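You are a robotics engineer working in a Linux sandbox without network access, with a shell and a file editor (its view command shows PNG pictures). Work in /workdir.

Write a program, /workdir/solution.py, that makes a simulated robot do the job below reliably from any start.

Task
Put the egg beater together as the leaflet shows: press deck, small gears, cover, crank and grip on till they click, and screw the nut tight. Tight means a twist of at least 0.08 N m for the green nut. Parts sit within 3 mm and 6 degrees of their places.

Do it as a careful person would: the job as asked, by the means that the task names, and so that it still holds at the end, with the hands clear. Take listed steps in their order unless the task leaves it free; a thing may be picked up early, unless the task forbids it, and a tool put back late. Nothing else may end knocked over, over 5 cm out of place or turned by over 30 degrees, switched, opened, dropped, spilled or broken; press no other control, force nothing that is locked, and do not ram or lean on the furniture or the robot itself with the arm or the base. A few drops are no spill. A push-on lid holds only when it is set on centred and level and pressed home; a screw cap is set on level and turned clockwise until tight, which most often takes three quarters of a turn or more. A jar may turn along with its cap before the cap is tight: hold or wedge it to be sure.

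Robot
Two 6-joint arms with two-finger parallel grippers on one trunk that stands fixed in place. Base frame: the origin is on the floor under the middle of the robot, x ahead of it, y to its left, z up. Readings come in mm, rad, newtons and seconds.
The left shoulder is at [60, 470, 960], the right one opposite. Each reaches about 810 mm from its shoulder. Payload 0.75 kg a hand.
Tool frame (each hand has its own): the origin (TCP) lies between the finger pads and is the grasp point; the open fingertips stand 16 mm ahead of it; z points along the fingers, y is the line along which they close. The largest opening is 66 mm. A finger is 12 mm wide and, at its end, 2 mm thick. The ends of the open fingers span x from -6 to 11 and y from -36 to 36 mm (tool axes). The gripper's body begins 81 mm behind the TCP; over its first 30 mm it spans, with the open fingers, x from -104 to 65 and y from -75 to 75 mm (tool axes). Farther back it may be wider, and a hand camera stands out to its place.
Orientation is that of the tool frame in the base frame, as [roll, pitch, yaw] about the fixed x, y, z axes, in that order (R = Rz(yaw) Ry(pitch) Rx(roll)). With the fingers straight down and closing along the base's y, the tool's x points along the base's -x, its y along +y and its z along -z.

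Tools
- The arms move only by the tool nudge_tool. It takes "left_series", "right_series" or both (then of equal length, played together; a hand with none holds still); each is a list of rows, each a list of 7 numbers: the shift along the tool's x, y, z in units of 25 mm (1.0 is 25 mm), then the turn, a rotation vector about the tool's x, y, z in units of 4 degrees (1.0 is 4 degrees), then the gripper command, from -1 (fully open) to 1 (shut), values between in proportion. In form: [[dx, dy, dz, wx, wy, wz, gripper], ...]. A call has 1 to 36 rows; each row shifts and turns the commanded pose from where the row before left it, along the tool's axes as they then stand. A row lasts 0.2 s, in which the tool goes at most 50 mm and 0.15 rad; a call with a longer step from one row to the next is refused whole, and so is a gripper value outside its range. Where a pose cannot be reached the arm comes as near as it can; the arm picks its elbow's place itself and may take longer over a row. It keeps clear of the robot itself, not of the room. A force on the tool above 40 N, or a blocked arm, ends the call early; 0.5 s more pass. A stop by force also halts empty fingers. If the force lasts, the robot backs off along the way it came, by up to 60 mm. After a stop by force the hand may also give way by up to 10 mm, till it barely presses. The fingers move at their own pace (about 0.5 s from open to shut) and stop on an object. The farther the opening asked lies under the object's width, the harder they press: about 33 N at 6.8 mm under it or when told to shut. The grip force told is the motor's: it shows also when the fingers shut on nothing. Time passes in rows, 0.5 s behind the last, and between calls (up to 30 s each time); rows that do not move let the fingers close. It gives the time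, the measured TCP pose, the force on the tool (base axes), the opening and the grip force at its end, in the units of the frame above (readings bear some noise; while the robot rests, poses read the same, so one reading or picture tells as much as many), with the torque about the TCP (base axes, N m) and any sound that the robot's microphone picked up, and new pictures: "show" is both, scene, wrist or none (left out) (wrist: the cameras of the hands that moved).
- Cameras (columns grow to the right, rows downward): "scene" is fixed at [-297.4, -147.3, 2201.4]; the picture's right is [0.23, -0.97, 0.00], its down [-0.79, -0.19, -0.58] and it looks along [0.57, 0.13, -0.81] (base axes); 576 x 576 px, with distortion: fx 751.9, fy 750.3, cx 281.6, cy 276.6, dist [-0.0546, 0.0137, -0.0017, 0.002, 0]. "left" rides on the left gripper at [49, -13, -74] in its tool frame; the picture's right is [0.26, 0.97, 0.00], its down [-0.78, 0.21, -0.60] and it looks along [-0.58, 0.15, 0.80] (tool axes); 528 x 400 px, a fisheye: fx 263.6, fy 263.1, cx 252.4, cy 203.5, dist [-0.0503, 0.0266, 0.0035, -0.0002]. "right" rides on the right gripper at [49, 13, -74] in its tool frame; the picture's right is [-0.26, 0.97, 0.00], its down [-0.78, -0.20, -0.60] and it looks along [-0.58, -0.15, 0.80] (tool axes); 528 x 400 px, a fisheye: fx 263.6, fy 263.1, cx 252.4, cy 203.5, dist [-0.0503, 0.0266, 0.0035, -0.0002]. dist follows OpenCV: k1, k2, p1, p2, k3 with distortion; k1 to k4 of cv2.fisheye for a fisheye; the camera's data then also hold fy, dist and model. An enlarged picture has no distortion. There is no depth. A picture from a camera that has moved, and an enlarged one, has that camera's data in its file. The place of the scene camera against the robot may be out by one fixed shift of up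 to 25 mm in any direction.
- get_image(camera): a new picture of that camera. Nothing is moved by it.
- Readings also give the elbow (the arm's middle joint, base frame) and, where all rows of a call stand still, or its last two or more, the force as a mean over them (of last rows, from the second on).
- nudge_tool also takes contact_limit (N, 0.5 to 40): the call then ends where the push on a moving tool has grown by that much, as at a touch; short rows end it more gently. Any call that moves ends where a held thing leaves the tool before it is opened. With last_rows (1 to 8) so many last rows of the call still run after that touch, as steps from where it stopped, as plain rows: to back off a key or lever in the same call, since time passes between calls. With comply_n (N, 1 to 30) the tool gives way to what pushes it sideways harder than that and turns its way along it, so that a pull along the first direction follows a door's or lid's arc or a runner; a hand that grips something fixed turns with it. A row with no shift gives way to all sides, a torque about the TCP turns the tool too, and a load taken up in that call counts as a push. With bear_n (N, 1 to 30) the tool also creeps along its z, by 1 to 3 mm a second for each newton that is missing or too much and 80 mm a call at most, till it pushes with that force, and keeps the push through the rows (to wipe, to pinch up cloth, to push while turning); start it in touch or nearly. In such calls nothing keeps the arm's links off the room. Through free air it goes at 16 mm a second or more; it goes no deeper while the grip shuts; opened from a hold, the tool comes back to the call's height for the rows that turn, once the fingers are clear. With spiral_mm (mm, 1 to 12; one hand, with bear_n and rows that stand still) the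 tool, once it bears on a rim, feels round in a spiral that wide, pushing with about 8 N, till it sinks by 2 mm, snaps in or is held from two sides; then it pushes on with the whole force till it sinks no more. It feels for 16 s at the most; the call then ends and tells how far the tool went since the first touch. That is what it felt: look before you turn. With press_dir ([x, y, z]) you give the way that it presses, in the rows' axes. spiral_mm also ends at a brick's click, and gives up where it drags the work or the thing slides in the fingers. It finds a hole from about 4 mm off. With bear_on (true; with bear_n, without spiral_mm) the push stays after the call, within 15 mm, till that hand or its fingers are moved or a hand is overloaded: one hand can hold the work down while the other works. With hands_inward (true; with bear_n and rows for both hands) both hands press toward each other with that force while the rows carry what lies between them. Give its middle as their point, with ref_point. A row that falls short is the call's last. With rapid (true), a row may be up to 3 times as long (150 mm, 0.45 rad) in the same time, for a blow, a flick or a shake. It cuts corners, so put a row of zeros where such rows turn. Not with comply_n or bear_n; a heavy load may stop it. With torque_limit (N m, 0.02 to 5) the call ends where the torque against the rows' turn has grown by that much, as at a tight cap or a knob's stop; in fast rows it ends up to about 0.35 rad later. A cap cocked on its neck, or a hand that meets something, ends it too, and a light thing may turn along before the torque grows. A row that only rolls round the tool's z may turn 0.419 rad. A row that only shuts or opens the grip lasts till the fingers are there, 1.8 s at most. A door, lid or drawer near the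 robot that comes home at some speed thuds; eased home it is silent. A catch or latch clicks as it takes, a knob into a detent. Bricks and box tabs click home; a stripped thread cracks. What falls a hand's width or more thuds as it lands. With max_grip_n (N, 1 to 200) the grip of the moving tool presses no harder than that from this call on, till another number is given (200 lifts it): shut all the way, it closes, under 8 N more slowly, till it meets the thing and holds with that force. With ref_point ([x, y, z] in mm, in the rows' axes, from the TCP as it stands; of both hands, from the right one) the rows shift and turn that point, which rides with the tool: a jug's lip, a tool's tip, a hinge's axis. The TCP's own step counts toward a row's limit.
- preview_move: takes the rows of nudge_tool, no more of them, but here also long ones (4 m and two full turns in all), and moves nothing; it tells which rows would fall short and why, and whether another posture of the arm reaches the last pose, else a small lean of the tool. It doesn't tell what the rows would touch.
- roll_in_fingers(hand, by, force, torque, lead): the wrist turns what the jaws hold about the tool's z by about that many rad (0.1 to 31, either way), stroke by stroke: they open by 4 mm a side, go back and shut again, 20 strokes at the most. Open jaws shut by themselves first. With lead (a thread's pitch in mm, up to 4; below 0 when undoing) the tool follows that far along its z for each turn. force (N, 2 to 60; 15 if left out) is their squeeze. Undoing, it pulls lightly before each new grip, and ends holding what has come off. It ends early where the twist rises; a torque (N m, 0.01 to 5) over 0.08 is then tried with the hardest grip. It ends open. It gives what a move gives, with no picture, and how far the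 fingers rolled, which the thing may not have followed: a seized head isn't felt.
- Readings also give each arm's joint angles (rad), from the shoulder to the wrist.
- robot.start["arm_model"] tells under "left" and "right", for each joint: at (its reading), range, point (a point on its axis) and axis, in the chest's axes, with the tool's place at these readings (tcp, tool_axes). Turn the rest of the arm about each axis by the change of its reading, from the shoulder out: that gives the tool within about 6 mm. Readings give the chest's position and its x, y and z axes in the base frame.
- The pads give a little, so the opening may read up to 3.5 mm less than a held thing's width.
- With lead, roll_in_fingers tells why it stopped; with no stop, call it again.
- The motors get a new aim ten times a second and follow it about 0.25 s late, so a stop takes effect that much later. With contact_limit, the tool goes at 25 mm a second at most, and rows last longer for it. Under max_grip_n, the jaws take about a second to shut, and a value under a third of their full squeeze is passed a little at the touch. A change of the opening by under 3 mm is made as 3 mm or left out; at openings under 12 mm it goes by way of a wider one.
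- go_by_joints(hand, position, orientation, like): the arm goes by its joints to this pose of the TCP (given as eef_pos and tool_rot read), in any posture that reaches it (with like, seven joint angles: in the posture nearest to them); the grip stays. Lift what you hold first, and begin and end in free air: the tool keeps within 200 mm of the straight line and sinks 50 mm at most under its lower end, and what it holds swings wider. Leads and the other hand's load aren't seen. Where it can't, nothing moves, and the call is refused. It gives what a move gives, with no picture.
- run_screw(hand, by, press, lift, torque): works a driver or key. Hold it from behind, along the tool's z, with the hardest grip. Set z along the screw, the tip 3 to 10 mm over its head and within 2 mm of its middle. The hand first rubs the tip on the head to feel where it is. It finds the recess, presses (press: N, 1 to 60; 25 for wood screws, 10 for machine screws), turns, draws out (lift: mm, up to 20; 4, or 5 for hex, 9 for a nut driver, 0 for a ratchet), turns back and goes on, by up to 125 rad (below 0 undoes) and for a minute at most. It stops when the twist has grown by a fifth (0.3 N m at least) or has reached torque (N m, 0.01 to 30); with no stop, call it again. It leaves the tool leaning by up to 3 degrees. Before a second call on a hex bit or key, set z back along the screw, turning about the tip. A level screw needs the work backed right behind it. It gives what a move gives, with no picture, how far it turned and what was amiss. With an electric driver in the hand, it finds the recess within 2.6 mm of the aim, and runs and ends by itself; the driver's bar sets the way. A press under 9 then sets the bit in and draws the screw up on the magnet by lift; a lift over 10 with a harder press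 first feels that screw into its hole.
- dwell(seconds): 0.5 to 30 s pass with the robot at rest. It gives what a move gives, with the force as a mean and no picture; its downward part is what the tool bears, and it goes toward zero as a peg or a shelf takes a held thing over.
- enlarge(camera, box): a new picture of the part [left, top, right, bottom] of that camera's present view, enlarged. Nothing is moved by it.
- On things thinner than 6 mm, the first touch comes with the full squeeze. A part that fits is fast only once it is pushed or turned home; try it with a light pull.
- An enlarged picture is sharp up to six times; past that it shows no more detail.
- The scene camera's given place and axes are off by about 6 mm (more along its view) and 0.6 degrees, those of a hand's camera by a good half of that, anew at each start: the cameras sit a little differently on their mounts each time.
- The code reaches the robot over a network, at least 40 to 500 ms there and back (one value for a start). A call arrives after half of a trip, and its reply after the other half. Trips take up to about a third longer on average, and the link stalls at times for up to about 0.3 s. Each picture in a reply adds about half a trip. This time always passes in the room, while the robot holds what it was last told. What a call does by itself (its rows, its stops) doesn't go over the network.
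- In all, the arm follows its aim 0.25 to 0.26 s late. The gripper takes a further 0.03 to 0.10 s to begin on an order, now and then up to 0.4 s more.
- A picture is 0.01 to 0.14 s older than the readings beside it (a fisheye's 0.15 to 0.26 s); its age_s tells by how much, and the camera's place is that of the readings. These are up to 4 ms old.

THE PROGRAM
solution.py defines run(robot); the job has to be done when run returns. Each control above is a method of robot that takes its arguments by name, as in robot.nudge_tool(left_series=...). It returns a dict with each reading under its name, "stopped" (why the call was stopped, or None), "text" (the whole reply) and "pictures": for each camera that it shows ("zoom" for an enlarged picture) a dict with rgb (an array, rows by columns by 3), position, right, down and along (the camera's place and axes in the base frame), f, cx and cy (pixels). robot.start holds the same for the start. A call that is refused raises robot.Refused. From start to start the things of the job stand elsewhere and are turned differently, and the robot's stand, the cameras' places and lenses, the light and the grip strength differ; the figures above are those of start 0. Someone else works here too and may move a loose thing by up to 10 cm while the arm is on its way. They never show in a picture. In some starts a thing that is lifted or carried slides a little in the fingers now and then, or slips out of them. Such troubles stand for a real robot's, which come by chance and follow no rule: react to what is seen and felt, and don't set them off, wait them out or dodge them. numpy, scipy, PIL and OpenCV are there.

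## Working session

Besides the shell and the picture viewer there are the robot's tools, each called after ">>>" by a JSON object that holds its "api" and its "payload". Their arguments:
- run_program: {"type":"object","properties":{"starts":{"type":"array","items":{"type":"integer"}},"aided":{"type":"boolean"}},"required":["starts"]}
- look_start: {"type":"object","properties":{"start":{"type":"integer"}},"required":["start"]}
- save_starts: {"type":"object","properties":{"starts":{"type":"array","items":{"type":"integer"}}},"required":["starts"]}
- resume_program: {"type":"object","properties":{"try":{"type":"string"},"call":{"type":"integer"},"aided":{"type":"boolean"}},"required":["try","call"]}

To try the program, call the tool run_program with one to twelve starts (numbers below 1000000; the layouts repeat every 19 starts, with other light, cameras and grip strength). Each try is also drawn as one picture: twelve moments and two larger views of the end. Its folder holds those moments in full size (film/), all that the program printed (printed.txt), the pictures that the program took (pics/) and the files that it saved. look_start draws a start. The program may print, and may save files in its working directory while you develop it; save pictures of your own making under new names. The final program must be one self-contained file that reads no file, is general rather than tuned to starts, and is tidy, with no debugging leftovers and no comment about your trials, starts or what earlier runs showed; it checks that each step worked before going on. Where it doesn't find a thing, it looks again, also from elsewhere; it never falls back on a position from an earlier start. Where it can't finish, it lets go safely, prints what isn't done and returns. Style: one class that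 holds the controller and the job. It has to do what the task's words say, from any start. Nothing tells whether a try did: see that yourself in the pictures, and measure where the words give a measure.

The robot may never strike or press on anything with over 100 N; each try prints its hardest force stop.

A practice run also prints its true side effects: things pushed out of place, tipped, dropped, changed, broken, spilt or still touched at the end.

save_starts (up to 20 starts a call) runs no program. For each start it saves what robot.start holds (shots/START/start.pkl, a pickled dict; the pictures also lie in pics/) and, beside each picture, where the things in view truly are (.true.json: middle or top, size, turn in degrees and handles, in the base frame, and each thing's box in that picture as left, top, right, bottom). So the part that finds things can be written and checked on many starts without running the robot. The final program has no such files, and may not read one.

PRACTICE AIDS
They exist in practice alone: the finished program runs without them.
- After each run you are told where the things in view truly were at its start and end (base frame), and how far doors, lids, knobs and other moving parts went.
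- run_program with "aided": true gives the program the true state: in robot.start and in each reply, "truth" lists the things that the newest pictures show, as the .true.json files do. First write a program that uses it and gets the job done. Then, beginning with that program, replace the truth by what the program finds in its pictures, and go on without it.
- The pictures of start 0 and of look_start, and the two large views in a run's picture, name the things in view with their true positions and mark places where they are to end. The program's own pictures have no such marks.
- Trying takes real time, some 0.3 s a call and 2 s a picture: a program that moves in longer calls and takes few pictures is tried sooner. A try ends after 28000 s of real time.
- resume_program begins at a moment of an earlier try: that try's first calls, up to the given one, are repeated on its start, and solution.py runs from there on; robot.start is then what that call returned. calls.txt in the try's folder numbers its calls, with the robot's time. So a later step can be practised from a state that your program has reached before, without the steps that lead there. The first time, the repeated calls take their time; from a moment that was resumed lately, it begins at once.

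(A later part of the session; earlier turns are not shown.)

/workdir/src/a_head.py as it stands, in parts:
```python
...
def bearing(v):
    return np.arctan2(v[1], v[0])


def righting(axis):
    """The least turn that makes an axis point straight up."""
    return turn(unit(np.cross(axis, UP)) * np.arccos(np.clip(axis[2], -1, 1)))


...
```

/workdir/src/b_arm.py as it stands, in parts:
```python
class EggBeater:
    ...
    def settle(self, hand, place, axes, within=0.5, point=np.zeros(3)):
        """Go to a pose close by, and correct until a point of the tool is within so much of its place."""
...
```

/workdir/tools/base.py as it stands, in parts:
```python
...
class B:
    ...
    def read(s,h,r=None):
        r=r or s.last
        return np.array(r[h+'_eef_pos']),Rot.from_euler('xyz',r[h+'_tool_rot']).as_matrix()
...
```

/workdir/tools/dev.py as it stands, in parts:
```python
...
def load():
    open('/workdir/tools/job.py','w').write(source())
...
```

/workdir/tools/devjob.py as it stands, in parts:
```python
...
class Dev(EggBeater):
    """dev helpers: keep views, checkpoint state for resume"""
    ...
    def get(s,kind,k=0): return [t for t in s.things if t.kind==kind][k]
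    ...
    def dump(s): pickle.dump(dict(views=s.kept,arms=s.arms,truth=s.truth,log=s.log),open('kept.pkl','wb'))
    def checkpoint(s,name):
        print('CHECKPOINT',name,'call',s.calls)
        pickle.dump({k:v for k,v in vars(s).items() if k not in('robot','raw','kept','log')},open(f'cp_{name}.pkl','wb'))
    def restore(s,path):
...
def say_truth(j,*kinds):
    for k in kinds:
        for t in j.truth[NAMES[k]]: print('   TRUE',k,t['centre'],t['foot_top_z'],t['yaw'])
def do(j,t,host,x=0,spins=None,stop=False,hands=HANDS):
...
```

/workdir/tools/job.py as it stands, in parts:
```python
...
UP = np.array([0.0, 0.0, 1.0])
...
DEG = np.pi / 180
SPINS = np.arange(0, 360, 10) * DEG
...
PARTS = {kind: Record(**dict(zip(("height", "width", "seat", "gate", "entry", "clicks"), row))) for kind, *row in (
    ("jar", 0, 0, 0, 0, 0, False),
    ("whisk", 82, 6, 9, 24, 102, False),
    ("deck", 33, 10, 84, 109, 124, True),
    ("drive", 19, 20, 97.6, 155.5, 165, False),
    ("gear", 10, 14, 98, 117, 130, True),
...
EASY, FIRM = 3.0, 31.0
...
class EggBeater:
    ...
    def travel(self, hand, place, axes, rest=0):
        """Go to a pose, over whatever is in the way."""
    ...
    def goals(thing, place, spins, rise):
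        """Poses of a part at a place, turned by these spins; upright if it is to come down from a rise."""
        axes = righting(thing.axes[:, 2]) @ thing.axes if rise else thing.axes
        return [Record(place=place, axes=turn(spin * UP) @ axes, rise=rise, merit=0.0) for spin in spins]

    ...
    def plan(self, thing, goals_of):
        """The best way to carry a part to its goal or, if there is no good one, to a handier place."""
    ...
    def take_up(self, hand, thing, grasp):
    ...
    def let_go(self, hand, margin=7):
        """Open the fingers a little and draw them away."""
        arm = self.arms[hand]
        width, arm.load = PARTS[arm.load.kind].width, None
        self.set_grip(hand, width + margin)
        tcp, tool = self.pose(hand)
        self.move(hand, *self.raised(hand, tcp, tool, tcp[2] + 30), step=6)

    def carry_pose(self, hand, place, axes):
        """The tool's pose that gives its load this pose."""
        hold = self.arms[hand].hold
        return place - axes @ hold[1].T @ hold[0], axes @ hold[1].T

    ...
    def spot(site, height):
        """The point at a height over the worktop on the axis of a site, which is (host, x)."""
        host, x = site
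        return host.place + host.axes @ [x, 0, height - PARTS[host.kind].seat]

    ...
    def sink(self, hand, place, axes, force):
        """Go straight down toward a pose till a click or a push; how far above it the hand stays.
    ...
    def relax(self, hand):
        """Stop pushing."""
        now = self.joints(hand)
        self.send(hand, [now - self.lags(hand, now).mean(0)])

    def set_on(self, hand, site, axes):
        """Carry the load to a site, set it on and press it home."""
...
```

```bash
cd /workdir; cat src/c_cal.py src/d_choose.py src/e_hand.py
```

```text
    # ---- Pictures and calibration ----

    def make_view(self, hand, reply):
        self.listen(reply)
        (picture,) = reply["pictures"].values()
        view = Record(hand=hand, rgb=picture["rgb"], joints=self.joints(hand),
                      focal=np.array([picture["f"], picture.get("fy", picture["f"])]),
                      centre=np.array([picture["cx"], picture["cy"]]), dist=picture.get("dist"),
                      hands=[(*self.pose(side), self.opening(side)) for side in HANDS])
        view.place, view.axes = self.camera_pose(hand, view.joints)
        return view

    def camera_pose(self, hand, joints, errors=None):
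        arm = self.arms[hand]
        errors = arm.errors if errors is None else errors
        tcp, tool, _ = self.true_forward(hand, joints, errors)
        return tcp + tool @ (arm.mount[0] + errors[12:15]), tool @ turn(errors[15:18]) @ arm.mount[1]

    def look(self, hand):
        """The whole picture of a hand's camera."""
        view = self.make_view(hand, self.robot.get_image(camera=hand))
        self.arms[hand].lens = view
        return view

    def zoom(self, hand, points, margin):
        """An enlarged picture of a hand's camera that takes in these points with a margin."""
        lens = Record(**vars(self.arms[hand].lens))
        lens.place, lens.axes = self.camera_pose(hand, self.joints(hand))
        size = np.array(lens.rgb.shape[1::-1])
        pixels = np.clip(project(lens, points), 0, size)
        margin *= lens.focal[0] / np.linalg.norm(points.mean(0) - lens.place)
        half = np.clip(np.ptp(pixels, axis=0).max() / 2 + margin, 42, 150)
        middle = np.clip((pixels.min(0) + pixels.max(0)) / 2, half, size - half)
        box = np.round(np.r_[middle - half, middle + half]).astype(int).tolist()
        return self.make_view(hand, self.robot.enlarge(camera=hand, box=box))

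    @staticmethod
    def grain(view):
        """The worktop's grain as seen from straight above, and where it is plain to see."""
        pixels = project(view, GRID)
        grey = np.log(sample(view.rgb, pixels).astype(np.float32).mean(2) + 10)
        grain = blur(grey, 1.0) - blur(grey, 4.0)
        reach = np.linalg.norm(GRID - view.place, axis=2)
        coarseness = reach ** 2 / (view.place[2] - TOP) / view.focal[0]
        inside = sample(np.ones(view.rgb.shape[:2], np.float32), pixels) > 0.99
        edges = np.abs(blur(grey, 2.0) - blur(grey, 6.0)) > 0.13
        return grain, ~widen(edges | ~inside | (coarseness > 2.8), 5)

    @staticmethod
    def match_grain(first, second, search, half=12):
        """Pairs of cells at which two maps of the grain show the same patch."""
        room = ~widen(~first[1], 2 * half + 1) & ~widen(~second[1], half)
        border = search + half
        pairs = []
        for cell in np.argwhere(room[border:-border:16, border:-border:16]) * 16 + border:
            i, j = cell
            score = cv2.matchTemplate(second[0][i - border:i + border + 1, j - border:j + border + 1],
                                      first[0][i - half:i + half + 1, j - half:j + half + 1],
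                                      cv2.TM_CCOEFF_NORMED)
            a, b = np.unravel_index(score.argmax(), score.shape)
            if score[a, b] > 0.6 and 0 < a < 2 * search and 0 < b < 2 * search:
                peaks = np.array([score[a - 1:a + 2, b], score[a, b - 1:b + 2]])
                fine = (peaks[:, 2] - peaks[:, 0]) / (2 * (peaks @ [-1, 2, -1]) + 1e-9)
                pairs.append([cell, cell + [a - search, b - search] + fine])
        return np.reshape(pairs, (-1, 2, 2))

    def calibrate(self, views):
        """Fit the errors of both arms, so that all views agree about the worktop's grain."""
        for search, spreads in ((50, (30, 15, 8, 4, 2, 1)), (8, (2, 1, 0.5)), (3, (0.5, 0.4))):
            maps = [self.grain(view) for view in views]
            links = []
            for i, j in zip(*np.triu_indices(len(views), 1)):
                cells = self.match_grain(maps[i], maps[j], search)
                if len(cells) >= 6:
                    points = GRID[0, 0] + np.pad(cells, ((0, 0), (0, 0), (0, 1)))
                    links.append([(k, (points[:, side] - views[k].place) @ views[k].axes)
                                  for side, k in enumerate((i, j))])
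            if not links:
                return 0, np.inf
            for spread in spreads:
                misses = self.refine_errors(views, links, spread)
        return int((misses < 1).sum()), float(np.median(misses))

    def refine_errors(self, views, links, spread):
        """One robust least-squares step on the arms' errors and a small slack of each view."""
        count = len(ERROR_SPREAD)
        slack = np.tile([0.25, 0.25, 0.25, 0.04 * DEG, 0.04 * DEG, 0.04 * DEG], len(views))
        chain = np.c_[np.zeros((6 * len(views), 2 * count)), np.diag(slack)]
        for k, view in enumerate(views):
            errors = self.arms[view.hand].errors
            for i, change in enumerate(np.diag(ERROR_SPREAD) * 1e-3):
                place, axes = self.camera_pose(view.hand, view.joints, errors + change)
                chain[6 * k:6 * k + 6, HANDS.index(view.hand) * count + i] = 1e3 * np.r_[
                    place - view.place, turn_of(axes @ view.axes.T)]
        normal, pull, misses = np.zeros((len(slack),) * 2), np.zeros(len(slack)), []
        for link in links:
            spots, slopes = [], []
            for k, rays in link:
                rays = rays @ views[k].axes.T
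                rays = rays * (TOP - views[k].place[2]) / rays[:, 2:]
                slide = np.eye(3)[:2] - rays[:, :2, None] / rays[:, 2:, None] * UP
                spots.append((views[k].place + rays)[:, :2])
                slopes.append(np.concatenate([slide, np.cross(rays[:, None], slide)], 2))
            miss, slope = spots[0] - spots[1], np.concatenate([slopes[0], -slopes[1]], 2)
            misses.append(np.linalg.norm(miss, axis=1))
            weight = 1 / (spread ** 2 + misses[-1] ** 2)
            index = np.concatenate([6 * k + np.arange(6) for k, _ in link])
            normal[np.ix_(index, index)] += np.einsum("n,nai,naj->ij", weight, slope, slope)
            pull[index] += np.einsum("n,nai,na->i", weight, slope, miss)
        now = np.r_[np.concatenate([self.arms[hand].errors / ERROR_SPREAD for hand in HANDS]),
                    np.zeros(len(slack))]
        step = -np.linalg.solve(chain.T @ normal @ chain + np.eye(len(now)), chain.T @ pull + now)
        for i, hand in enumerate(HANDS):
            self.arms[hand].errors += step[i * count:(i + 1) * count] * ERROR_SPREAD
        for view in views:
            view.place, view.axes = self.camera_pose(view.hand, view.joints)
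        return np.concatenate(misses)

    def survey(self):
        """Look at the worktop from many poses and calibrate both arms on the pictures."""
        for hand in HANDS:
            self.synchronise(hand, self.joints(hand) - self.lags(hand, self.joints(hand))[0])
        self.park("right")
        views = []
        for hand in HANDS:
            for *place, lean, azimuth, roll in SURVEY[hand]:
                self.travel(hand, np.array(place, float), leaning(lean * DEG, azimuth * DEG, roll * DEG), rest=3)
                views.append(self.look(hand))
            self.park(hand)
        agreed, miss = self.calibrate(views)
        print(f"calibrated on {agreed} patches that agree to {miss:.2f} mm")
        return views


    # ---- Choosing a grasp ----

    @staticmethod
    def grasp_pose(thing, grasp):
        """The tool's pose for a grasp, which is (lean, azimuth, roll)."""
        lean, azimuth, roll = grasp
        spot = thing.place + PARTS[thing.kind].height * thing.axes[:, 2]
        if not is_lying(thing):
            axes = leaning(lean, azimuth)
            return spot + heading(azimuth) - axes @ TIP, axes
        axes = leaning(lean, bearing(-thing.axes[:, 2]), roll)
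        depth = min(5.8, spot[2] - TOP - 3.3) - 6 * abs(np.sin(lean))
        return spot + depth / np.cos(lean) * axes[:, 2] - axes @ (TIP - [6, 0, 0]), axes

    def grasps(self, hand, thing):
        """The ways in which a hand might take a part."""
        if is_lying(thing):
            return [(lean * DEG, 0, roll) for lean in range(-50, 56, 5) for roll in (0, np.pi)]
        azimuths = (round(self.azimuth(hand, thing.place) / (10 * DEG)) + np.arange(-8, 9)) * 10 * DEG
        if thing.kind == "crank":
            azimuths = azimuths[np.abs(wrap(azimuths - bearing(thing.axes[:, 0]), np.pi)) < 30 * DEG]
        return [(lean * DEG, azimuth, 0) for lean in range(30, 66, 5) for azimuth in azimuths]

    def ease(self, hand, place, axes, thing, rise, margin):
        """How well a hand that holds a part comes down to a pose: 0 at best, -inf if not at all."""
        stretch = self.stretch(hand, place + rise * UP, axes)
        if stretch > REACH or any(self.posture(hand, place + z * UP, axes) is None for z in (0, rise)):
            return -np.inf
        points = [place + z * UP + hand_points(PARTS[thing.kind].width + spare) @ axes.T
                  for z, spare in ((0, 0), (0, margin), (12, margin), (25, margin))]
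        room = self.clearance(np.concatenate(points), [thing], 12)
        if room < 1.5:
            return -np.inf
        aside = axes[:, 2] @ heading(self.azimuth(hand, place) + np.pi / 2) / 0.45
        return -(aside ** 2 + 6 / room - 0.5 + (max(stretch - 540, 0) / 45) ** 2)

    def choose(self, thing, goals, known=None):
        """The best way to carry a part to one of the goals, each of which has a merit of its own."""
        known = {} if known is None else known
        best = Record(ease=-np.inf)
        for hand in HANDS:
            picks = []
            for grasp in self.grasps(hand, thing):
                place, axes = self.grasp_pose(thing, grasp)
                picks.append((0.5 * self.ease(hand, place, axes, thing, 20, 12), grasp))
            for ease, grasp in sorted(picks, reverse=True):
                if ease <= best.ease:
                    break
                place, axes = self.grasp_pose(thing, grasp)
                for goal in goals:
                    spin = goal.axes @ thing.axes.T
                    pose = goal.place + spin @ (place - thing.place), spin @ axes
                    merit = ease + goal.merit
                    if goal.rise > 0:
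                        merit -= ((pose[1][2, 2] + 0.67) / 0.26) ** 2 + 9 * (pose[1][2, 0] > 0)
                    key = (hand, *np.round(pose[0]), *np.round(20 * pose[1].ravel()))
                    if merit > best.ease and key not in known:
                        known[key] = self.ease(hand, *pose, thing, goal.rise or 20, 4)
                    if merit > best.ease and merit + known[key] > best.ease:
                        best = Record(ease=merit + known[key], hand=hand, grasp=grasp, goal=goal)
        return best

    @staticmethod
    def goals(thing, place, spins, rise):
        """Poses of a part at a place, turned by these spins; upright if it is to come down from a rise."""
        axes = righting(thing.axes[:, 2]) @ thing.axes if rise else thing.axes
        return [Record(place=place, axes=turn(spin * UP) @ axes, rise=rise, merit=0.0) for spin in spins]

    def free_spots(self, thing):
        """Places among the parts' first ones where a part could be put down, the handiest first."""
        spots = [thing.place] * bool(thing.place[2] < TOP + 12)
        grid = GRID[::35, ::35].reshape(-1, 3)
        grid = grid[self.area.hull.find_simplex(grid[:, :2]) >= 0] + (thing.place[2] - TOP) * is_lying(thing) * UP
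        for spot in sorted(grid, key=lambda spot: np.linalg.norm(spot[:2] - [370, 0])):
            points = part_points(part(thing.kind, spot + 30 * UP, thing.axes))
            if self.clearance(np.r_[points, points - 8 * UP] * [1, 1, 0] + (TOP + 25) * UP, [thing]) >= 25:
                spots.append(spot)
        return spots

    def plan(self, thing, goals_of):
        """The best way to carry a part to its goal or, if there is no good one, to a handier place."""
        known = {}
        direct = self.choose(thing, goals_of(thing), known)
        best = Record(ease=direct.ease + 3)
        keyed = is_lying(thing) or thing.kind in ("deck", "crank")
        for spot in self.free_spots(thing)[:12]:
            if best.ease > -5:
                break
            for spins in np.arange(0, 360, 30)[:, None] * DEG if keyed else [SPINS]:
                stops = self.goals(thing, spot, spins, 0)
                first = self.choose(thing, stops)
                if first.ease > best.ease:
                    was, thing.place, thing.axes = (thing.place, thing.axes), spot, first.goal.axes
                    first.ease = 0.3 * first.ease + self.choose(thing, goals_of(thing), known).ease
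                    thing.place, thing.axes = was
                    best = max(best, first, key=lambda way: way.ease)
        if best.ease == -np.inf:
            raise Trouble(f"the {thing.kind} cannot be reached")
        return best if hasattr(best, "hand") else direct

    # ---- Taking and holding ----

    def locate(self, thing, views, reach=5):
        """Fit a part that is loose to close views; the share of its edges that was found."""
        period = 2 * np.pi if is_lying(thing) else SHAPES[thing.kind].period
        search(views, [thing], self.things, (reach, reach, 0))
        if period:
            search(views, [thing], self.things, (1.6, 1.6, 0.8), yaws(min(period, 0.3), min(period / 8, 0.03)))
        tilt = 0.01 if thing.kind == "whisk" else 0
        found = fit(views, [([thing], thing.place.copy(), [2, 2, 0.3, tilt, tilt, 0.05])], self.things)
        self.show("locate", views, [thing], found)
        return found[..., 0].sum() / max(found[..., 1].sum(), 1)

    def take_up(self, hand, thing, grasp):
        arm, spec = self.arms[hand], PARTS[thing.kind]
        place, axes = self.grasp_pose(thing, grasp)
        arm.grip = 1 - (spec.width + 14) / 33
        self.travel(hand, *self.raised(hand, place, axes, place[2] + 24)[-1], rest=2)
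        self.locate(thing, [self.zoom(hand, part_points(thing), 8)])
        place, axes = self.grasp_pose(thing, grasp)
        self.move(hand, (place + 7 * UP, axes))
        self.settle(hand, place + 3 * UP, axes, 1.0)
        self.settle(hand, place, axes, 0.6)
        width = self.set_grip(hand, 0)
        print(f"took the {thing.kind}: {width:.1f} wide")
        tcp, tool = self.pose(hand)
        arm.load, arm.hold = thing, ((thing.place - tcp) @ tool, tool.T @ thing.axes)
        arm.hold[0][1] -= (arm.hold[0] + spec.height * arm.hold[1][:, 2])[1]
        self.move(hand, *self.raised(hand, tcp, tool, tcp[2] + 22), step=6)

    def let_go(self, hand, margin=7):
        """Open the fingers a little and draw them away."""
        arm = self.arms[hand]
        width, arm.load = PARTS[arm.load.kind].width, None
        self.set_grip(hand, width + margin)
        tcp, tool = self.pose(hand)
        self.move(hand, *self.raised(hand, tcp, tool, tcp[2] + 30), step=6)

    def carry_pose(self, hand, place, axes):
        """The tool's pose that gives its load this pose."""
        hold = self.arms[hand].hold
        return place - axes @ hold[1].T @ hold[0], axes @ hold[1].T

    # ---- Setting on ----

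    @staticmethod
    def spot(site, height):
        """The point at a height over the worktop on the axis of a site, which is (host, x)."""
        host, x = site
        return host.place + host.axes @ [x, 0, height - PARTS[host.kind].seat]

    def aligned(self, hand, site, height):
        """The tool's pose that holds its load upright over a site, with its foot at this height."""
        load = self.arms[hand].load
        axes = righting(load.axes[:, 2]) @ load.axes
        if load.kind == "deck":
            axes = turn(wrap(bearing(site[0].axes[:, 0]) - bearing(axes[:, 0]), np.pi) * UP) @ axes
        return self.carry_pose(hand, self.spot(site, height), axes)

    def watch(self, hand, spot, worker):
        """Bring a hand's camera to where it sees a spot from the side of the other hand's work."""
        busy = cKDTree(np.concatenate([self.body(OTHER[hand], (worker[0] + rise * UP, worker[1]))
                                       for rise in (-75, -50, -25, 0, 25)]))
        facing = bearing(worker[1][:, 2])
        best = -np.inf, None
        for azimuth in self.azimuth(hand, spot) + np.arange(-40, 41, 10) * DEG:
            for down in np.array([12, 22, 32]) * DEG:
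                for distance in (150, 180, 210, 250, 300):
                    axes = leaning(70 * DEG - down, azimuth)
                    place = (spot - distance * (np.cos(down) * heading(azimuth) - np.sin(down) * UP)
                             - axes @ self.arms[hand].mount[0])
                    merit = (abs(np.sin(azimuth - facing)) - distance / 300 - abs(down - 22 * DEG))
                    if merit > best[0] and self.posture(hand, place, axes) is not None:
                        points = self.body(hand, (place, axes), 66)
                        if min(self.clearance(points), busy.query(points)[0].min() - 16) > 24:
                            best = merit, (place, axes)
        if best[1] is None:
            raise Trouble(f"the {hand} camera cannot be brought near")
        self.arms[hand].grip = -1.0
        self.travel(hand, *best[1])

    def sight(self, hand, site, reach):
        """Fit the load and the beater to close views of both cameras."""
        arm = self.arms[hand]
        load, host = arm.load, site[0]
        pin = self.spot(site, PARTS[load.kind].gate)
        span = np.r_[part_points(load), pin + 25 * STAR]
        views = [self.zoom(side, span, 2) for side in (hand, OTHER[hand])]
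        period = SHAPES[load.kind].period
        search(views[:1], [load], self.things, (reach / 2,) * 3, yaws(0.25 * (period > 4), 0.02))
        search(views[:1], self.built, self.things, (reach, reach, 0))
        register(views[1], self.built, self.things, (5, 5, 5))
        search(views, [load], self.things, (reach / 2,) * 3)
        if 0 < period < 1:
            search(views, [load], self.things, (0.8, 0.8, 0.8), yaws(period, period / 8))
        tcp, tool = self.pose(hand)
        loose = [host] * (host.kind in ("whisk", "crank"))
        rigid = [thing for thing in self.built if not among(thing, loose)]
        groups = [([load], tcp + tool @ TIP, [1.5, 1.5, 1.5, 0.03, 0.03, 0.03]),
                  (rigid, pin, [2, 2, 1.5, 0.005, 0.005, 0.03])]
        groups += [(loose, pin, [1.5, 1.5, 0.5, 0.003, 0.003, 0.03])] * len(loose)
        found = fit(views, groups, self.things)
        arm.hold = (load.place - tcp) @ tool, tool.T @ load.axes
        self.show("sight", views, [load, *self.built], found)

    def sink(self, hand, place, axes, force):
        """Go straight down toward a pose till a click or a push; how far above it the hand stays.

        The push is at most an easy one until the hand is nearly there.
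        """
        push, heard, trim = 0.0, len(self.sounds), np.zeros(6)
        height = self.pose(hand)[0][2]
        while len(self.sounds) == heard and height > place[2] - 8:
            now = self.joints(hand)
            depth = 0.5 if push else np.clip(height - place[2], 1.5, 4.0)
            goal = np.r_[place[:2] + trim[:2], height - depth], turn(trim[3:]) @ axes
            joints = self.line(hand, now, [goal], 99)[-1]
            lags = self.lags(hand, joints)
            lag = np.where([0, 1, 1, 0, 0, 0], lags[1], lags.mean(0)) if push else np.where(joints < now, *lags)
            if not self.send(hand, [joints - lag - push * self.forward(hand, now)[2][2] / STIFFNESS]):
                break
            before, height = height, self.pose(hand)[0][2]
            self.trace("sink", hand, place, axes, push)
            limit = force if height - place[2] < 5 else EASY
            if push > EASY:
                trim += 0.5 * apart((place, axes), self.pose(hand))
            if before - height > 2.5:
                push = 0.0
            elif before - height < 0.5 and push >= limit:
                break
            elif before - height < 0.5 or push > EASY:
                push = min(limit, push + max(1.5, 0.3 * min(push, 10)))
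        return height - place[2]

    def relax(self, hand):
        """Stop pushing."""
        now = self.joints(hand)
        self.send(hand, [now - self.lags(hand, now).mean(0)])

    def set_on(self, hand, site, axes):
        """Carry the load to a site, set it on and press it home."""
        arm = self.arms[hand]
        spec = PARTS[arm.load.kind]
        hover = self.carry_pose(hand, self.spot(site, spec.entry), axes)
        self.travel(hand, *hover)
        self.watch(OTHER[hand], self.spot(site, spec.gate + (35 if spec.gate < 50 else -5)), hover)
        heard = len(self.sounds)
        for _ in range(6):
            self.sight(hand, site, 5)
            self.move(hand, self.aligned(hand, site, max(spec.gate + 7, arm.load.place[2] - TOP - 60)))
            self.settle(hand, *self.aligned(hand, site, spec.gate + 5), 0.8, arm.hold[0])
            self.sight(hand, site, 2)
            self.settle(hand, *self.aligned(hand, site, spec.gate + 2.5), 0.5, arm.hold[0])
            left = self.sink(hand, *self.aligned(hand, site, spec.seat), FIRM if spec.clicks else EASY)
            self.relax(hand)
            if any("snap" in sound for sound in self.sounds[heard:]) if spec.clicks else left < 2.5:
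                return
            self.move(hand, self.aligned(hand, site, spec.gate + 7), step=5)
        raise Trouble(f"the {arm.load.kind} does not go home")

    def show(self, *_):
        pass

    def trace(self, *_):
        pass
```

```bash
cd /workdir; cat tools/devjob.py tools/dev.py tools/sub.py; cat solution.py; cat /tmp/c.py /tmp/c2.py; ls runs
```

```text
from dev import *; from job import *
from PIL import Image
import copy,traceback
NAMES=dict(drive='drive gear',gear='small gear',grip='crank grip',nut='green nut',cover='gear cover',crank='crank arm',deck='gear deck',whisk='beater whisk',jar='beating jar',rack='whisk rack')
class Dev(EggBeater):
    """dev helpers: keep views, checkpoint state for resume"""
    def __init__(s,robot):
        s.calls=0; s.kept=[]; s.raw=robot; s.log=[]; s.nshow=0; outer=s
        class W:
            start=robot.start; Refused=getattr(robot,'Refused',Exception)
            def __getattr__(w,n):
                def f(**k):
                    outer.calls+=1; r=getattr(robot,n)(**k)
                    if 'truth' in r: outer.note_truth(r['truth'])
                    return r
                return f
        s.truth={}
        if robot.start.get('clock',1)==0: super().__init__(W())
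        else: s.robot=W()
        if 'truth' in robot.start: s.note_truth(robot.start['truth'])
    def note_truth(s,T):
        for n in {t['name'] for t in T}:
            new=[t for t in T if t['name']==n]
            if n in('small gear','beater whisk') and len(new)==1 and len(s.truth.get(n,[]))==2:
                old=s.truth[n]; k=int(np.argmin([np.linalg.norm(np.subtract(o['centre'],new[0]['centre'])) for o in old])); old[k]=new[0]
            else: s.truth[n]=new
    def make_view(s,hand,reply):
        v=super().make_view(hand,reply); (p,)=reply['pictures'].values(); v.given=(p['position'],np.c_[p['right'],p['down'],p['along']],*s.read_pose(hand))
        return v
    def take(s,r):
        n=len(s.sounds); super().take(r)
        for x in s.sounds[n:]: print('   SOUND',s.calls,x)
        if getattr(s,'verbose',0): print('     TEXT',[l for l in r['text'].splitlines() if not l.startswith(('left_','right_','chest','clock'))])
        if r['stopped']: print('   STOPPED',s.calls,r['stopped'])
        for h in HANDS:
            a=s.arms[h]
            if a.command is not None: s.log.append((s.calls,h,s.joints(h),a.command.copy(),np.r_[r[h+'_wrist_force'],r[h+'_wrist_torque']]))
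    def from_truth(s):
        s.things=[]
        for kind,n in NAMES.items():
            for t in s.truth[n]:
                c=np.array(t['centre']); yaw=t['yaw']*DEG; c[:2]+=[-0.0075*c[1]+3,0.0075*c[0]+1]
                R=turn([0,0,yaw]); p=np.array([c[0],c[1],t['foot_top_z'][0]])
                if kind=='crank': p-=23*R[:,0]
                if kind=='grip': R=turn([0,0,yaw-100*DEG])@turn([0,87*DEG,0]); p=c-15*R[:,2]
                s.things.append(part(kind,p,R))
        s.built=s.things[:0]+[s.get('jar')]; d=s.get('deck').place
        s.area=Record(back=max(t.place[0]+SHAPES[t.kind].bulk[-1][1] for t in s.things)+10,left=d[1]+.4*d[0]+140,hull=Delaunay([t.place[:2] for t in s.things]))
    def get(s,kind,k=0): return [t for t in s.things if t.kind==kind][k]
    def keep(s,tag,v):
        v.tag=tag; v.tool=s.pose(v.hand); s.kept.append(v); Image.fromarray(v.rgb).save(f'k{len(s.kept)-1:03d}_{tag}.png'); return v
    def show(s,tag,views,things,found):
        name=f's{s.nshow:03d}_{tag}_{things[0].kind}'; s.nshow+=1
        print(f'[{s.calls}]',name,fmt(things[0].place),'tilt',fmt(things[0].axes[:2,2]/DEG),'yaw',round(bearing(things[0].axes[:,0])/DEG,1),'found',' '.join('%d/%d'%tuple(x) for x in np.reshape(found,(-1,2))))
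        mont([overlay(v,things,s.things,k=1.5) for v in views],name+'.jpg',len(views))
        pickle.dump(dict(views=[Record(**{k:x for k,x in vars(v).items() if k!='gradients'}) for v in views],things=s.things,shown=things,built=s.built,arms=s.arms),open(name+'.pkl','wb'))
    def trace(s,tag,hand,place,axes,push=0):
        a=s.arms[hand]; pt=a.hold[0] if a.load is not None else np.zeros(3); d,w=s.miss(hand,place,axes,pt)
        print(f'  {tag}{s.calls}',fmt(-d),'r',fmt(-w/DEG),'P%.0f'%push,'F',fmt(s.reading[hand+'_wrist_force'],0))
    def dump(s): pickle.dump(dict(views=s.kept,arms=s.arms,truth=s.truth,log=s.log),open('kept.pkl','wb'))
    def checkpoint(s,name):
        print('CHECKPOINT',name,'call',s.calls)
        pickle.dump({k:v for k,v in vars(s).items() if k not in('robot','raw','kept','log')},open(f'cp_{name}.pkl','wb'))
    def restore(s,path):
        vars(s).update(pickle.load(open(path,'rb')))
        for h,a in s.arms.items():
            if a.play[0,1]>1.2*DEG: a.play=PLAY.copy()
            if not hasattr(a,'joints'):
                n=int(path.split('_start')[1].split('/')[0]); st=pickle.load(open(f'/workdir/shots/{n}/start.pkl','rb')); r=s.reading; s.reading=st; m=s.make_arm(h).mount; s.reading=r
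                a.errors[12:15]+=a.mount[0]-m[0]; a.errors[15:18]+=turn_of(a.mount[1]@m[1].T); a.mount=m
        for t in s.things: vars(t).setdefault('covered',False)
        if s.things and not hasattr(s.area,'hull'): s.area.hull=Delaunay([t.place[:2] for t in s.things])
        if getattr(s,'raw',None) is not None and 'left_joint angles' in s.raw.start: s.reading=s.raw.start
        n=len(s.sounds); EggBeater.take(s,s.reading); del s.sounds[n:]
def fmt(v,n=1): return ' '.join(f'{x:.{n}f}' for x in v)
def ball(c,r): return np.asarray(c,float)+r*np.r_[np.eye(3),-np.eye(3)]
def overlay(v,things,scene=None,k=2,flip=True):
    im=cv2.resize(v.rgb,None,fx=k,fy=k,interpolation=cv2.INTER_CUBIC)
    for i,t in enumerate(things):
        pts,px,n=visible_edges(v,t,scene or things)
        for p in px: cv2.circle(im,tuple(int(x) for x in np.round(((p+.5)*k-.5)*8)),7,(0,255,255) if i==0 else (255,0,255),-1,cv2.LINE_AA,3)
    return np.ascontiguousarray(im[::-1,::-1]) if flip and v.hand!='scene' else im
from mont import mont
def say_truth(j,*kinds):
    for k in kinds:
        for t in j.truth[NAMES[k]]: print('   TRUE',k,t['centre'],t['foot_top_z'],t['yaw'])
def do(j,t,host,x=0,spins=None,stop=False,hands=HANDS):
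    P=PARTS[t.kind]; z0=PARTS[host.kind].seat if host.kind!='jar' else 0
    spot=lambda z: host.place+host.axes@[x,0,z-z0]
    goal=part(t.kind,spot(P.seat),host.axes)
    p=j.choose(t,goal,(100 if t.kind=='whisk' else P.gate+8)-P.seat,spins,hands); h=p.hand; a=j.arms[h]
    print('PLAN',t.kind,h,round(p.lean/DEG),round(p.pick/DEG),round(p.spin/DEG),round(p.ease,1))
    j.take_up(h,t,p.lean,p.pick)
    hover=j.carry_pose(h,spot(P.gate+8),p.spin)
    j.travel(h,*hover)
    j.watch(OTHER[h],spot(P.gate-5),hover)
    def pose(z):
        spin=wrap(bearing(host.axes[:,0])-bearing(t.axes[:,0]),np.pi) if t.kind=='deck' else 0
        return j.carry_pose(h,spot(z),spin)
    j.sight(h,host,spot(P.gate),4)
    j.settle(h,*pose(P.gate+5),0.7,a.hold[0])
    j.sight(h,host,spot(P.gate),2); j.trace('seen',h,*pose(P.gate))
    j.settle(h,*pose(P.gate+2.5),0.5,a.hold[0]); j.trace('settled',h,*pose(P.gate))
    j.checkpoint('hover_'+t.kind)
    left=j.sink(h,*pose(P.seat),P.push); say_truth(j,t.kind,'jar')
    j.relax(h); j.trace('relaxed',h,*pose(P.seat))
    j.sight(h,host,spot(P.seat),2); j.trace('seen',h,*pose(P.seat))
    if left>5 or stop: j.checkpoint('stuck'); raise Trouble('not home')
    j.let_go(h)
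    t.place=spot(P.seat); t.axes=turn(bearing(t.axes[:,0])*UP); j.built.append(t)
    say_truth(j,t.kind,'jar')
    j.checkpoint(t.kind)
import sys,glob,pickle,time,os
import numpy as np
np.set_printoptions(precision=2,suppress=True,linewidth=200)
def source():
    return ''.join(open(f).read() for f in sorted(glob.glob('/workdir/src/*.py')))
def load():
    open('/workdir/tools/job.py','w').write(source())
if __name__=='__main__':
    load()
    if len(sys.argv)>1:
        open('/workdir/solution.py','w').write(source()+'\n\n'+open(sys.argv[1]).read())
def sub(f,a,b):
    f=f if '/' in f else '/workdir/src/'+f
    s=open(f).read(); assert s.count(a)==1,(f,s.count(a),a); open(f,'w').write(s.replace(a,b))
import sys; sys.path.insert(0,'/workdir/tools')
from devjob import *
def run(robot):
    j=Dev(robot); j.restore('/workdir/runs/016_start0/cp_gear.pkl')
    try:
        d=j.get('deck'); W=[j.get('whisk',k) for k in (0,1)]
        do(j,j.get('gear',1),W[1])
        do(j,j.get('cover'),d)
        c=j.get('crank')
        do(j,c,d,0,np.arange(0,360,10)*DEG)
    except Exception: traceback.print_exc(file=sys.stdout)
    finally: j.dump()
import sys,json; sys.path.insert(0,'/workdir/tools')
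from devjob import *
def load(n):
    j=Dev.__new__(Dev); j.truth={}; j.log=[]; j.calls=0; j.robot=None
    j.restore(f'/workdir/runs/008_start{min(n,9) if n<10 else 0}/cp_cal.pkl')
    j.truth={}
    for f in glob.glob(f'/workdir/shots/{n}/pics/*scene*.true.json'):
        T=json.load(open(f)); j.note_truth(T if isinstance(T,list) else T['things'])
    j.from_truth(); return j
def desc(p): return 'NONE' if p.ease==-np.inf else f'{p.hand[0]}{p.lean/DEG:.0f}({p.ease:.1f})'
if __name__=='__main__':
  for n in range(19):
    j=load(n); jar=j.get('jar'); out=[]; t0=time.time()
    sides=sorted(SIDES,key=lambda x:-np.linalg.norm(jar.place+x*jar.axes[:,0]-j.arms['left'].shoulder))
    for kind,k,x in [('whisk',0,sides[0]),('whisk',1,sides[1]),('deck',0,0),('drive',0,0),('gear',0,-30),('gear',1,30),('cover',0,0),('crank',0,0),('nut',0,0)]:
        t=j.get(kind,k); P=PARTS[kind]; goal=part(kind,jar.place+jar.axes@[x,0,P.seat],jar.axes)
        spins=None
        if kind=='deck': spins=bearing(jar.axes[:,0])-bearing(t.axes[:,0])+np.array([0,np.pi])
        if kind=='crank': spins=np.arange(0,360,10)*DEG
        p=j.choose(t,goal,(100 if kind=='whisk' else P.gate+8)-P.seat,spins); out.append(kind+':'+desc(p))
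        if kind=='crank' and p.ease>-99: goal.axes=turn(p.spin*UP)@t.axes
        t.place,t.axes=goal.place,goal.axes
    print(n,' '.join(out),round(time.time()-t0))
from c import *
def desc(p): return f'{p.hand[0]}{p.grasp[0]/DEG:.0f}({p.ease:.1f})'+('' if p.goal.rise else 'R')
for n in map(int,sys.argv[1:]):
    j=load(n); jar=j.get('jar'); out=[]; t0=time.time()
    sides=sorted(SIDES,key=lambda x:-np.linalg.norm(jar.place+x*jar.axes[:,0]-j.arms['left'].shoulder))
    for kind,k,x in [('whisk',0,sides[0]),('whisk',1,sides[1]),('deck',0,0),('drive',0,0),('gear',0,-30),('gear',1,30),('cover',0,0),('crank',0,0),('grip',0,50),('nut',0,0)]:
        t=j.get(kind,k); P=PARTS[kind]; site=(j.get('crank') if kind=='grip' else jar,x)
        def goals_of(t):
            spins=bearing(jar.axes[:,0])-bearing(t.axes[:,0])+np.array([0,np.pi]) if kind=='deck' else SPINS
            return j.goals(t,j.spot(site,P.seat),spins,P.entry-P.seat)
        o=kind+':'
        for _ in range(3):
            try: p=j.plan(t,goals_of)
            except Trouble: o+='NONE'; break
            o+=desc(p); t.place,t.axes=p.goal.place,p.goal.axes
            if p.goal.rise: break
        out.append(o)
    print(n,' '.join(out),round(time.time()-t0),flush=True)
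001_start0
003_start0
004_start0
005_start0
006_start0
007_start0
008_start0
008_start1
008_start2
008_start3
008_start4
008_start5
008_start6
008_start7
008_start8
008_start9
009_start0
010_start0
011_start0
012_start0
013_start0
014_start0
015_start0
016_start0
017_start0
```

View /workdir/start0/pics/000_scene.png

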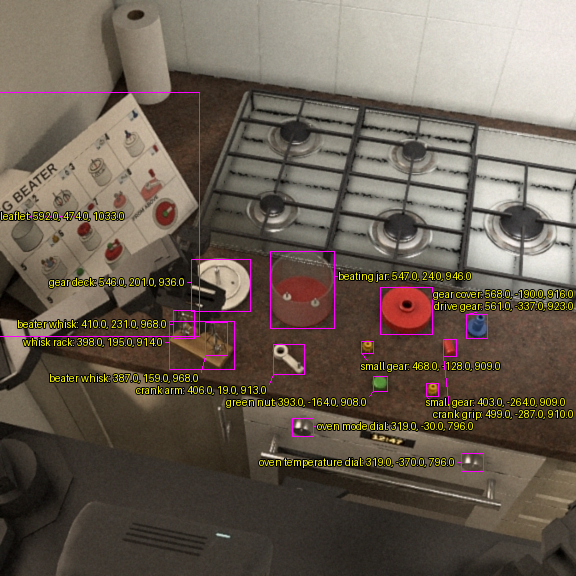

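```bash
cd /workdir; ls runs/017_start0 | head -40; ls v; cat shots/0/pics/*scene*.true.json | head -60; cat tools/mont.py
```

```text
calls.txt
cp_cover.pkl
cp_crank.pkl
cp_gear.pkl
cp_hover_cover.pkl
cp_hover_crank.pkl
cp_hover_gear.pkl
film
film.png
kept.pkl
m.jpg
pics
printed.txt
s024_locate_gear.jpg
s024_locate_gear.pkl
s025_sight_gear.jpg
s025_sight_gear.pkl
s026_sight_gear.jpg
s026_sight_gear.pkl
s027_sight_gear.jpg
s027_sight_gear.pkl
s028_locate_cover.jpg
s028_locate_cover.pkl
s029_sight_cover.jpg
s029_sight_cover.pkl
s030_sight_cover.jpg
s030_sight_cover.pkl
s031_sight_cover.jpg
s031_sight_cover.pkl
s032_locate_crank.jpg
s032_locate_crank.pkl
s033_sight_crank.jpg
s033_sight_crank.pkl
s034_sight_crank.jpg
s034_sight_crank.pkl
s035_sight_crank.jpg
s035_sight_crank.pkl
solution.py
a.png
b.png
c.png
{"time_s": 0.0, "things": [{"name": "beating jar", "centre": [547.0, 24.0, 946.0], "size": [128.0, 128.0, 92.0], "yaw": 88.0, "tilt": 0, "foot_top_z": [900.0, 992.0], "box": [270, 251, 334, 328]}, {"name": "beater whisk", "centre": [410.0, 231.0, 968.0], "size": [49.0, 45.0, 108.0], "yaw": -108.0, "tilt": 0, "foot_top_z": [914.0, 1022.0], "box": [173, 310, 194, 338]}, {"name": "beater whisk", "centre": [387.0, 159.0, 968.0], "size": [49.0, 45.0, 108.0], "yaw": -108.0, "tilt": 0, "foot_top_z": [914.0, 1022.0], "box": [205, 322, 227, 355]}, {"name": "drive gear", "centre": [561.0, -337.0, 923.0], "size": [39.0, 39.0, 46.0], "yaw": -117.0, "tilt": 0, "foot_top_z": [900.0, 946.0], "box": [466, 314, 487, 338]}, {"name": "gear deck", "centre": [546.0, 201.0, 936.0], "size": [132.0, 132.0, 72.0], "yaw": -73.0, "tilt": 0, "foot_top_z": [900.0, 971.0], "box": [191, 259, 250, 311]}, {"name": "small gear", "centre": [403.0, -264.0, 909.0], "size": [19.0, 19.0, 18.0], "yaw": 11.0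, "tilt": 0, "foot_top_z": [900.0, 918.0], "box": [426, 383, 438, 396]}, {"name": "small gear", "centre": [468.0, -128.0, 909.0], "size": [19.0, 19.0, 18.0], "yaw": -37.0, "tilt": 0, "foot_top_z": [900.0, 918.0], "box": [361, 341, 373, 353]}, {"name": "gear cover", "centre": [568.0, -190.0, 916.0], "size": [102.0, 102.0, 33.0], "yaw": -111.0, "tilt": 0, "foot_top_z": [900.0, 933.0], "box": [380, 287, 432, 334]}, {"name": "crank arm", "centre": [406.0, 19.0, 913.0], "size": [74.0, 28.0, 27.0], "yaw": -123.0, "tilt": 0, "foot_top_z": [900.0, 927.0], "box": [273, 344, 304, 374]}, {"name": "crank grip", "centre": [499.0, -287.0, 910.0], "size": [21.0, 21.0, 30.0], "yaw": -55.0, "tilt": 87, "foot_top_z": [896.0, 923.0], "box": [443, 339, 456, 356]}, {"name": "green nut", "centre": [393.0, -164.0, 908.0], "size": [26.0, 26.0, 16.0], "yaw": -50.0, "tilt": 0, "foot_top_z": [900.0, 916.0], "box": [373, 376, 387, 391]}, {"name": "whisk rack", "centre": [398.0, 195.0, 914.0], "size": [120.0, 52.0, 28.0], "yaw": -108.0, "tilt": 0, "foot_top_z": [900.0, 928.0], "box": [169, 321, 234, 369]}, {"name": "oven mode dial", "centre": [319.0, -30.0, 796.0], "handles": [[316.0, -30.0, 796.0]], "moves": "turns", "axis": [1.0, 0.0, 0.0], "pivot": [330.0, -30.0, 796.0], "now": 0.0, "shut_open": [0.0, 270.0], "box": [292, 418, 313, 436]}, {"name": "leaflet", "centre": [592.0, 474.0, 1033.0], "size": [420.0, 193.0, 265.0], "yaw": -22.0, "tilt": 0, "foot_top_z": [900.0, 1165.0], "box": [-23, 92, 199, 336]}, {"name": "oven temperature dial", "centre": [319.0, -370.0, 796.0], "handles": [[316.0, -370.0, 796.0]], "moves": "turns", "axis": [1.0, 0.0, 0.0], "pivot": [330.0, -370.0, 796.0], "now": 0.0, "shut_open": [0.0, 260.0], "box": [461, 453, 483, 471]}]}import sys
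from PIL import Image
def mont(files, out, cols=3, size=None):
    ims=[Image.open(f).convert('RGB') if isinstance(f,str) else Image.fromarray(f) for f in files]
    if size: ims=[im.resize((size,int(im.height*size/im.width)),Image.LANCZOS) for im in ims]
    w=max(i.width for i in ims); h=max(i.height for i in ims)
    rows=(len(ims)+cols-1)//cols
    M=Image.new('RGB',(w*cols,h*rows))
    for k,im in enumerate(ims): M.paste(im,((k%cols)*w,(k//cols)*h))
    M.save(out)
if __name__=='__main__':
    out=sys.argv[1]; cols=int(sys.argv[2]); size=int(sys.argv[3]) or None
    mont(sys.argv[4:],out,cols,size)
```

```bash
cd /workdir; python3 - <<'E'
import re
s=open('tools/devjob.py').read()
s=s[:s.index('def do(j,t')]
open('tools/devjob.py','w').write(s)
E
cat > src/f_job.py <<'E'

    # ---- The job ----

    def put_down(self, hand, goal):
        """Put the load down on the worktop."""
        arm = self.arms[hand]
        place, axes = self.carry_pose(hand, goal.place, goal.axes)
        self.travel(hand, place + 20 * UP, axes)
        self.settle(hand, place + 6 * UP, axes, 1.0)
        self.sink(hand, place, axes, EASY)
        self.relax(hand)
        arm.load.place[2] = goal.place[2]
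        arm.load.axes = goal.axes
        self.let_go(hand, 14)

    def seats(self, thing, site):
        """The poses that a part may have on its site."""
        spec, spins = PARTS[thing.kind], SPINS
        if thing.kind == "deck":
            spins = bearing(site[0].axes[:, 0]) - bearing(thing.axes[:, 0]) + np.array([0, np.pi])
        return self.goals(thing, self.spot(site, spec.seat), spins, spec.entry - spec.seat)

    def put_on(self, thing, site):
        """Fetch a part and set it on its site."""
        for _ in range(4):
            way = self.plan(thing, lambda thing: self.seats(thing, site))
            print("PLAN", thing.kind, way.hand, np.round(np.array(way.grasp) / DEG), way.goal.rise, round(way.ease, 1))
            self.take_up(way.hand, thing, way.grasp)
            if way.goal.rise:
                break
            self.put_down(way.hand, way.goal)
        self.set_on(way.hand, site, way.goal.axes)
        self.let_go(way.hand)
        thing.place = self.spot(site, PARTS[thing.kind].seat)
        thing.axes = righting(thing.axes[:, 2]) @ thing.axes
        self.built.append(thing)
E
python3 tools/dev.py
cat > solution.py <<'E'
import sys; sys.path.insert(0,'/workdir/tools')
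from devjob import *
def run(robot):
    j=Dev(robot); j.restore('/workdir/runs/017_start0/cp_crank.pkl')
    try:
        j.get('jar').covered=True
        c=j.get('crank'); print(c.place,bearing(c.axes[:,0])/DEG)
        j.put_on(j.get('grip'),(c,50)); say_truth(j,'grip','jar','crank')
        j.checkpoint('grip')
    except Exception: traceback.print_exc(file=sys.stdout)
    finally: j.dump()
E
```

```text
(no output)
```

>>> {"api": "resume_program", "payload": {"try": "017_start0", "call": 450, "aided": true}}

```text
start 0: the program ran to its end; ended at 872 s after 194 calls; force stops 1, the hardest at 40 N; side effects: eb grip is still touched; picture: runs/018_start0/film.png
truly, at the start (base frame, mm): beating jar middle [547.0, 24.0, 946.0], turned 88.0 degrees; beater whisk middle [410.0, 231.0, 968.0], turned -108.0 degrees; beater whisk middle [387.0, 159.0, 968.0], turned -108.0 degrees; drive gear middle [561.0, -337.0, 923.0], turned -117.0 degrees; gear deck middle [546.0, 201.0, 936.0], turned -73.0 degrees; small gear middle [403.0, -264.0, 909.0], turned 11.0 degrees; small gear middle [468.0, -128.0, 909.0], turned -37.0 degrees; gear cover middle [568.0, -190.0, 916.0], turned -111.0 degrees; crank arm middle [406.0, 19.0, 913.0], turned -123.0 degrees; crank grip middle [499.0, -287.0, 910.0], turned -55.0 degrees; green nut middle [393.0, -164.0, 908.0], turned -50.0 degrees; whisk rack middle [398.0, 195.0, 914.0], turned -108.0 degrees; oven mode dial middle [319.0, -30.0, 796.0], turned to 0.0 degrees (shut 0.0, open 270.0); leaflet middle [592.0, 474.0, 1033.0], turned -22.0 degrees; oven temperature dial middle [319.0, -370.0, 796.0], turned to 0.0 degrees (shut 0.0, open 260.0)
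truly, at the end (base frame, mm): beating jar middle [553.0, 39.0, 946.0], turned 85.0 degrees; beater whisk middle [551.0, 9.0, 963.0], turned -124.0 degrees; beater whisk middle [555.0, 69.0, 963.0], turned -116.0 degrees; drive gear middle [553.0, 39.0, 1021.0], turned -97.0 degrees; gear deck middle [553.0, 39.0, 1020.0], turned -91.0 degrees; small gear middle [535.0, 11.0, 1007.0], turned -117.0 degrees; small gear middle [468.0, -128.0, 909.0], turned -37.0 degrees; gear cover middle [553.0, 39.0, 1016.0], turned -89.0 degrees; crank arm middle [426.0, -9.0, 911.0], turned -29.0 degrees; crank grip middle [509.0, 12.0, 1080.0], turned -151.0 degrees; green nut middle [393.0, -164.0, 908.0], turned -50.0 degrees; whisk rack middle [398.0, 196.0, 914.0], turned -107.0 degrees; front left burner cap middle [775.0, 140.0, 924.0], turned -90.0 degrees; oven mode dial middle [319.0, -30.0, 796.0], turned to 0.0 degrees (shut 0.0, open 270.0); front left burner crown middle [775.0, 140.0, 915.0], turned -90.0 degrees; front middle burner cap middle [775.0, -150.0, 924.0], turned -90.0 degrees
truly, parts that move: oven mode dial turns from 0 (shut) to 270 (open) degrees: 0 at the start, 0 to 0 on the way, 0 at the end; oven temperature dial turns from 0 (shut) to 260 (open) degrees: 0 at the start, 0 to 0 on the way, 0 at the end; back left burner knob turns from 0 (shut) to 180 (open) degrees: 0 at the start, 0 to 0 on the way, 0 at the end
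70] s044_sight_grip 508.9 16.0 1068.5 tilt 0.2 0.0 yaw 44.7 found 104/170 24/247 420/470 0/0 35/259 61/337
[579] s045_sight_grip 510.0 16.7 1066.3 tilt -0.1 0.4 yaw 44.7 found 103/170 23/245 347/387 0/0 30/237 61/317
  sink583 -0.4 -0.2 19.0 r 0.0 -0.1 -0.1 P0 F 7 9 3
  sink584 -1.1 -0.5 16.0 r 0.0 -0.1 -0.0 P0 F 7 9 2
  sink585 0.1 1.1 5.9 r -0.3 0.3 0.0 P0 F -4 -6 -3
  sink586 -0.8 0.1 1.0 r 0.2 -0.1 -0.0 P0 F 6 8 3
  sink587 0.4 0.6 -2.9 r -0.1 0.1 -0.1 P0 F -5 -7 -2
  sink588 -0.1 1.0 -6.6 r -0.1 0.3 -0.1 P0 F 5 6 1
  sink589 0.8 -0.7 -8.3 r -0.3 -0.2 -0.2 P0 F 7 9 3
[593] s046_sight_grip 509.3 16.9 1067.4 tilt 0.5 -0.1 yaw 44.4 found 101/170 36/247 376/411 0/0 35/247 70/345
[597] s047_sight_grip 510.0 16.1 1068.9 tilt -0.2 0.0 yaw 44.3 found 101/170 21/248 393/436 0/0 35/261 65/346
  sink606 -0.2 1.4 20.6 r 0.2 -0.4 0.0 P0 F 7 9 3
  sink607 -0.0 0.4 17.4 r 0.2 -0.3 0.0 P0 F 7 10 4
  sink608 0.2 0.5 14.9 r 0.2 -0.4 0.1 P0 F 8 10 4
  sink609 0.9 0.2 8.3 r 0.2 -0.0 -0.2 P0 F 0 2 2
  sink610 -0.2 -0.5 5.6 r -0.0 -0.0 0.0 P0 F 7 8 3
  sink611 -0.2 -0.4 4.4 r 0.3 -0.3 0.1 P0 F 8 9 2
  sink612 0.5 0.3 0.1 r 0.0 0.1 -0.0 P0 F -6 -7 -4
  sink613 0.6 0.5 -0.2 r 0.1 -0.2 -0.1 P0 F 7 8 2
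  sink614 -0.1 -0.2 -6.1 r -0.4 0.3 -0.2 P2 F 1 0 2
  sink615 -0.5 0.1 -6.6 r -0.1 -0.2 0.2 P0 F 7 9 3
  sink616 -0.2 -0.3 -10.9 r -0.1 0.1 -0.1 P0 F -1 -1 1
[620] s048_sight_grip 510.5 17.7 1068.6 tilt -0.2 0.0 yaw 44.4 found 102/170 26/247 382/424 0/0 33/266 60/345
[631] s049_sight_grip 509.9 17.9 1066.1 tilt -0.2 0.9 yaw 44.9 found 93/170 85/245 350/380 0/0 29/230 41/285
  sink634 1.4 -1.4 17.9 r -0.1 -0.2 -0.4 P0 F 7 9 3
  sink635 -0.6 0.8 14.2 r 0.2 0.2 0.1 P0 F 4 5 1
  sink636 0.0 0.1 9.8 r -0.1 0.2 -0.2 P0 F 7 8 3
  sink637 0.5 -0.4 6.0 r -0.3 0.2 -0.3 P0 F 8 8 3
  sink638 0.1 0.7 2.0 r 0.0 0.2 0.1 P0 F 7 9 1
  sink639 -0.7 0.4 0.1 r -0.1 0.3 0.1 P0 F 7 7 2
  sink640 0.3 -0.2 -1.0 r 0.0 0.3 -0.0 P0 F 6 8 3
  sink641 -0.2 0.6 -0.8 r 0.1 0.2 -0.0 P0 F 7 8 4
  sink642 -0.6 -0.4 -9.9 r -0.6 0.6 -0.0 P2 F 1 1 1
Traceback (most recent call last):
  File "solution.py", line 8, in run
    j.put_on(j.get('grip'),(c,50)); say_truth(j,'grip','jar','crank')
    ~~~~~~~~^^^^^^^^^^^^^^^^^^^^^^
  File "/workdir/tools/job.py", line 1279, in put_on
    self.set_on(way.hand, site, way.goal.axes)
    ~~~~~~~~~~~^^^^^^^^^^^^^^^^^^^^^^^^^^^^^^^
  File "/workdir/tools/job.py", line 1241, in set_on
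    raise Trouble(f"the {arm.load.kind} does not go home")
job.Trouble: the grip does not go home
```

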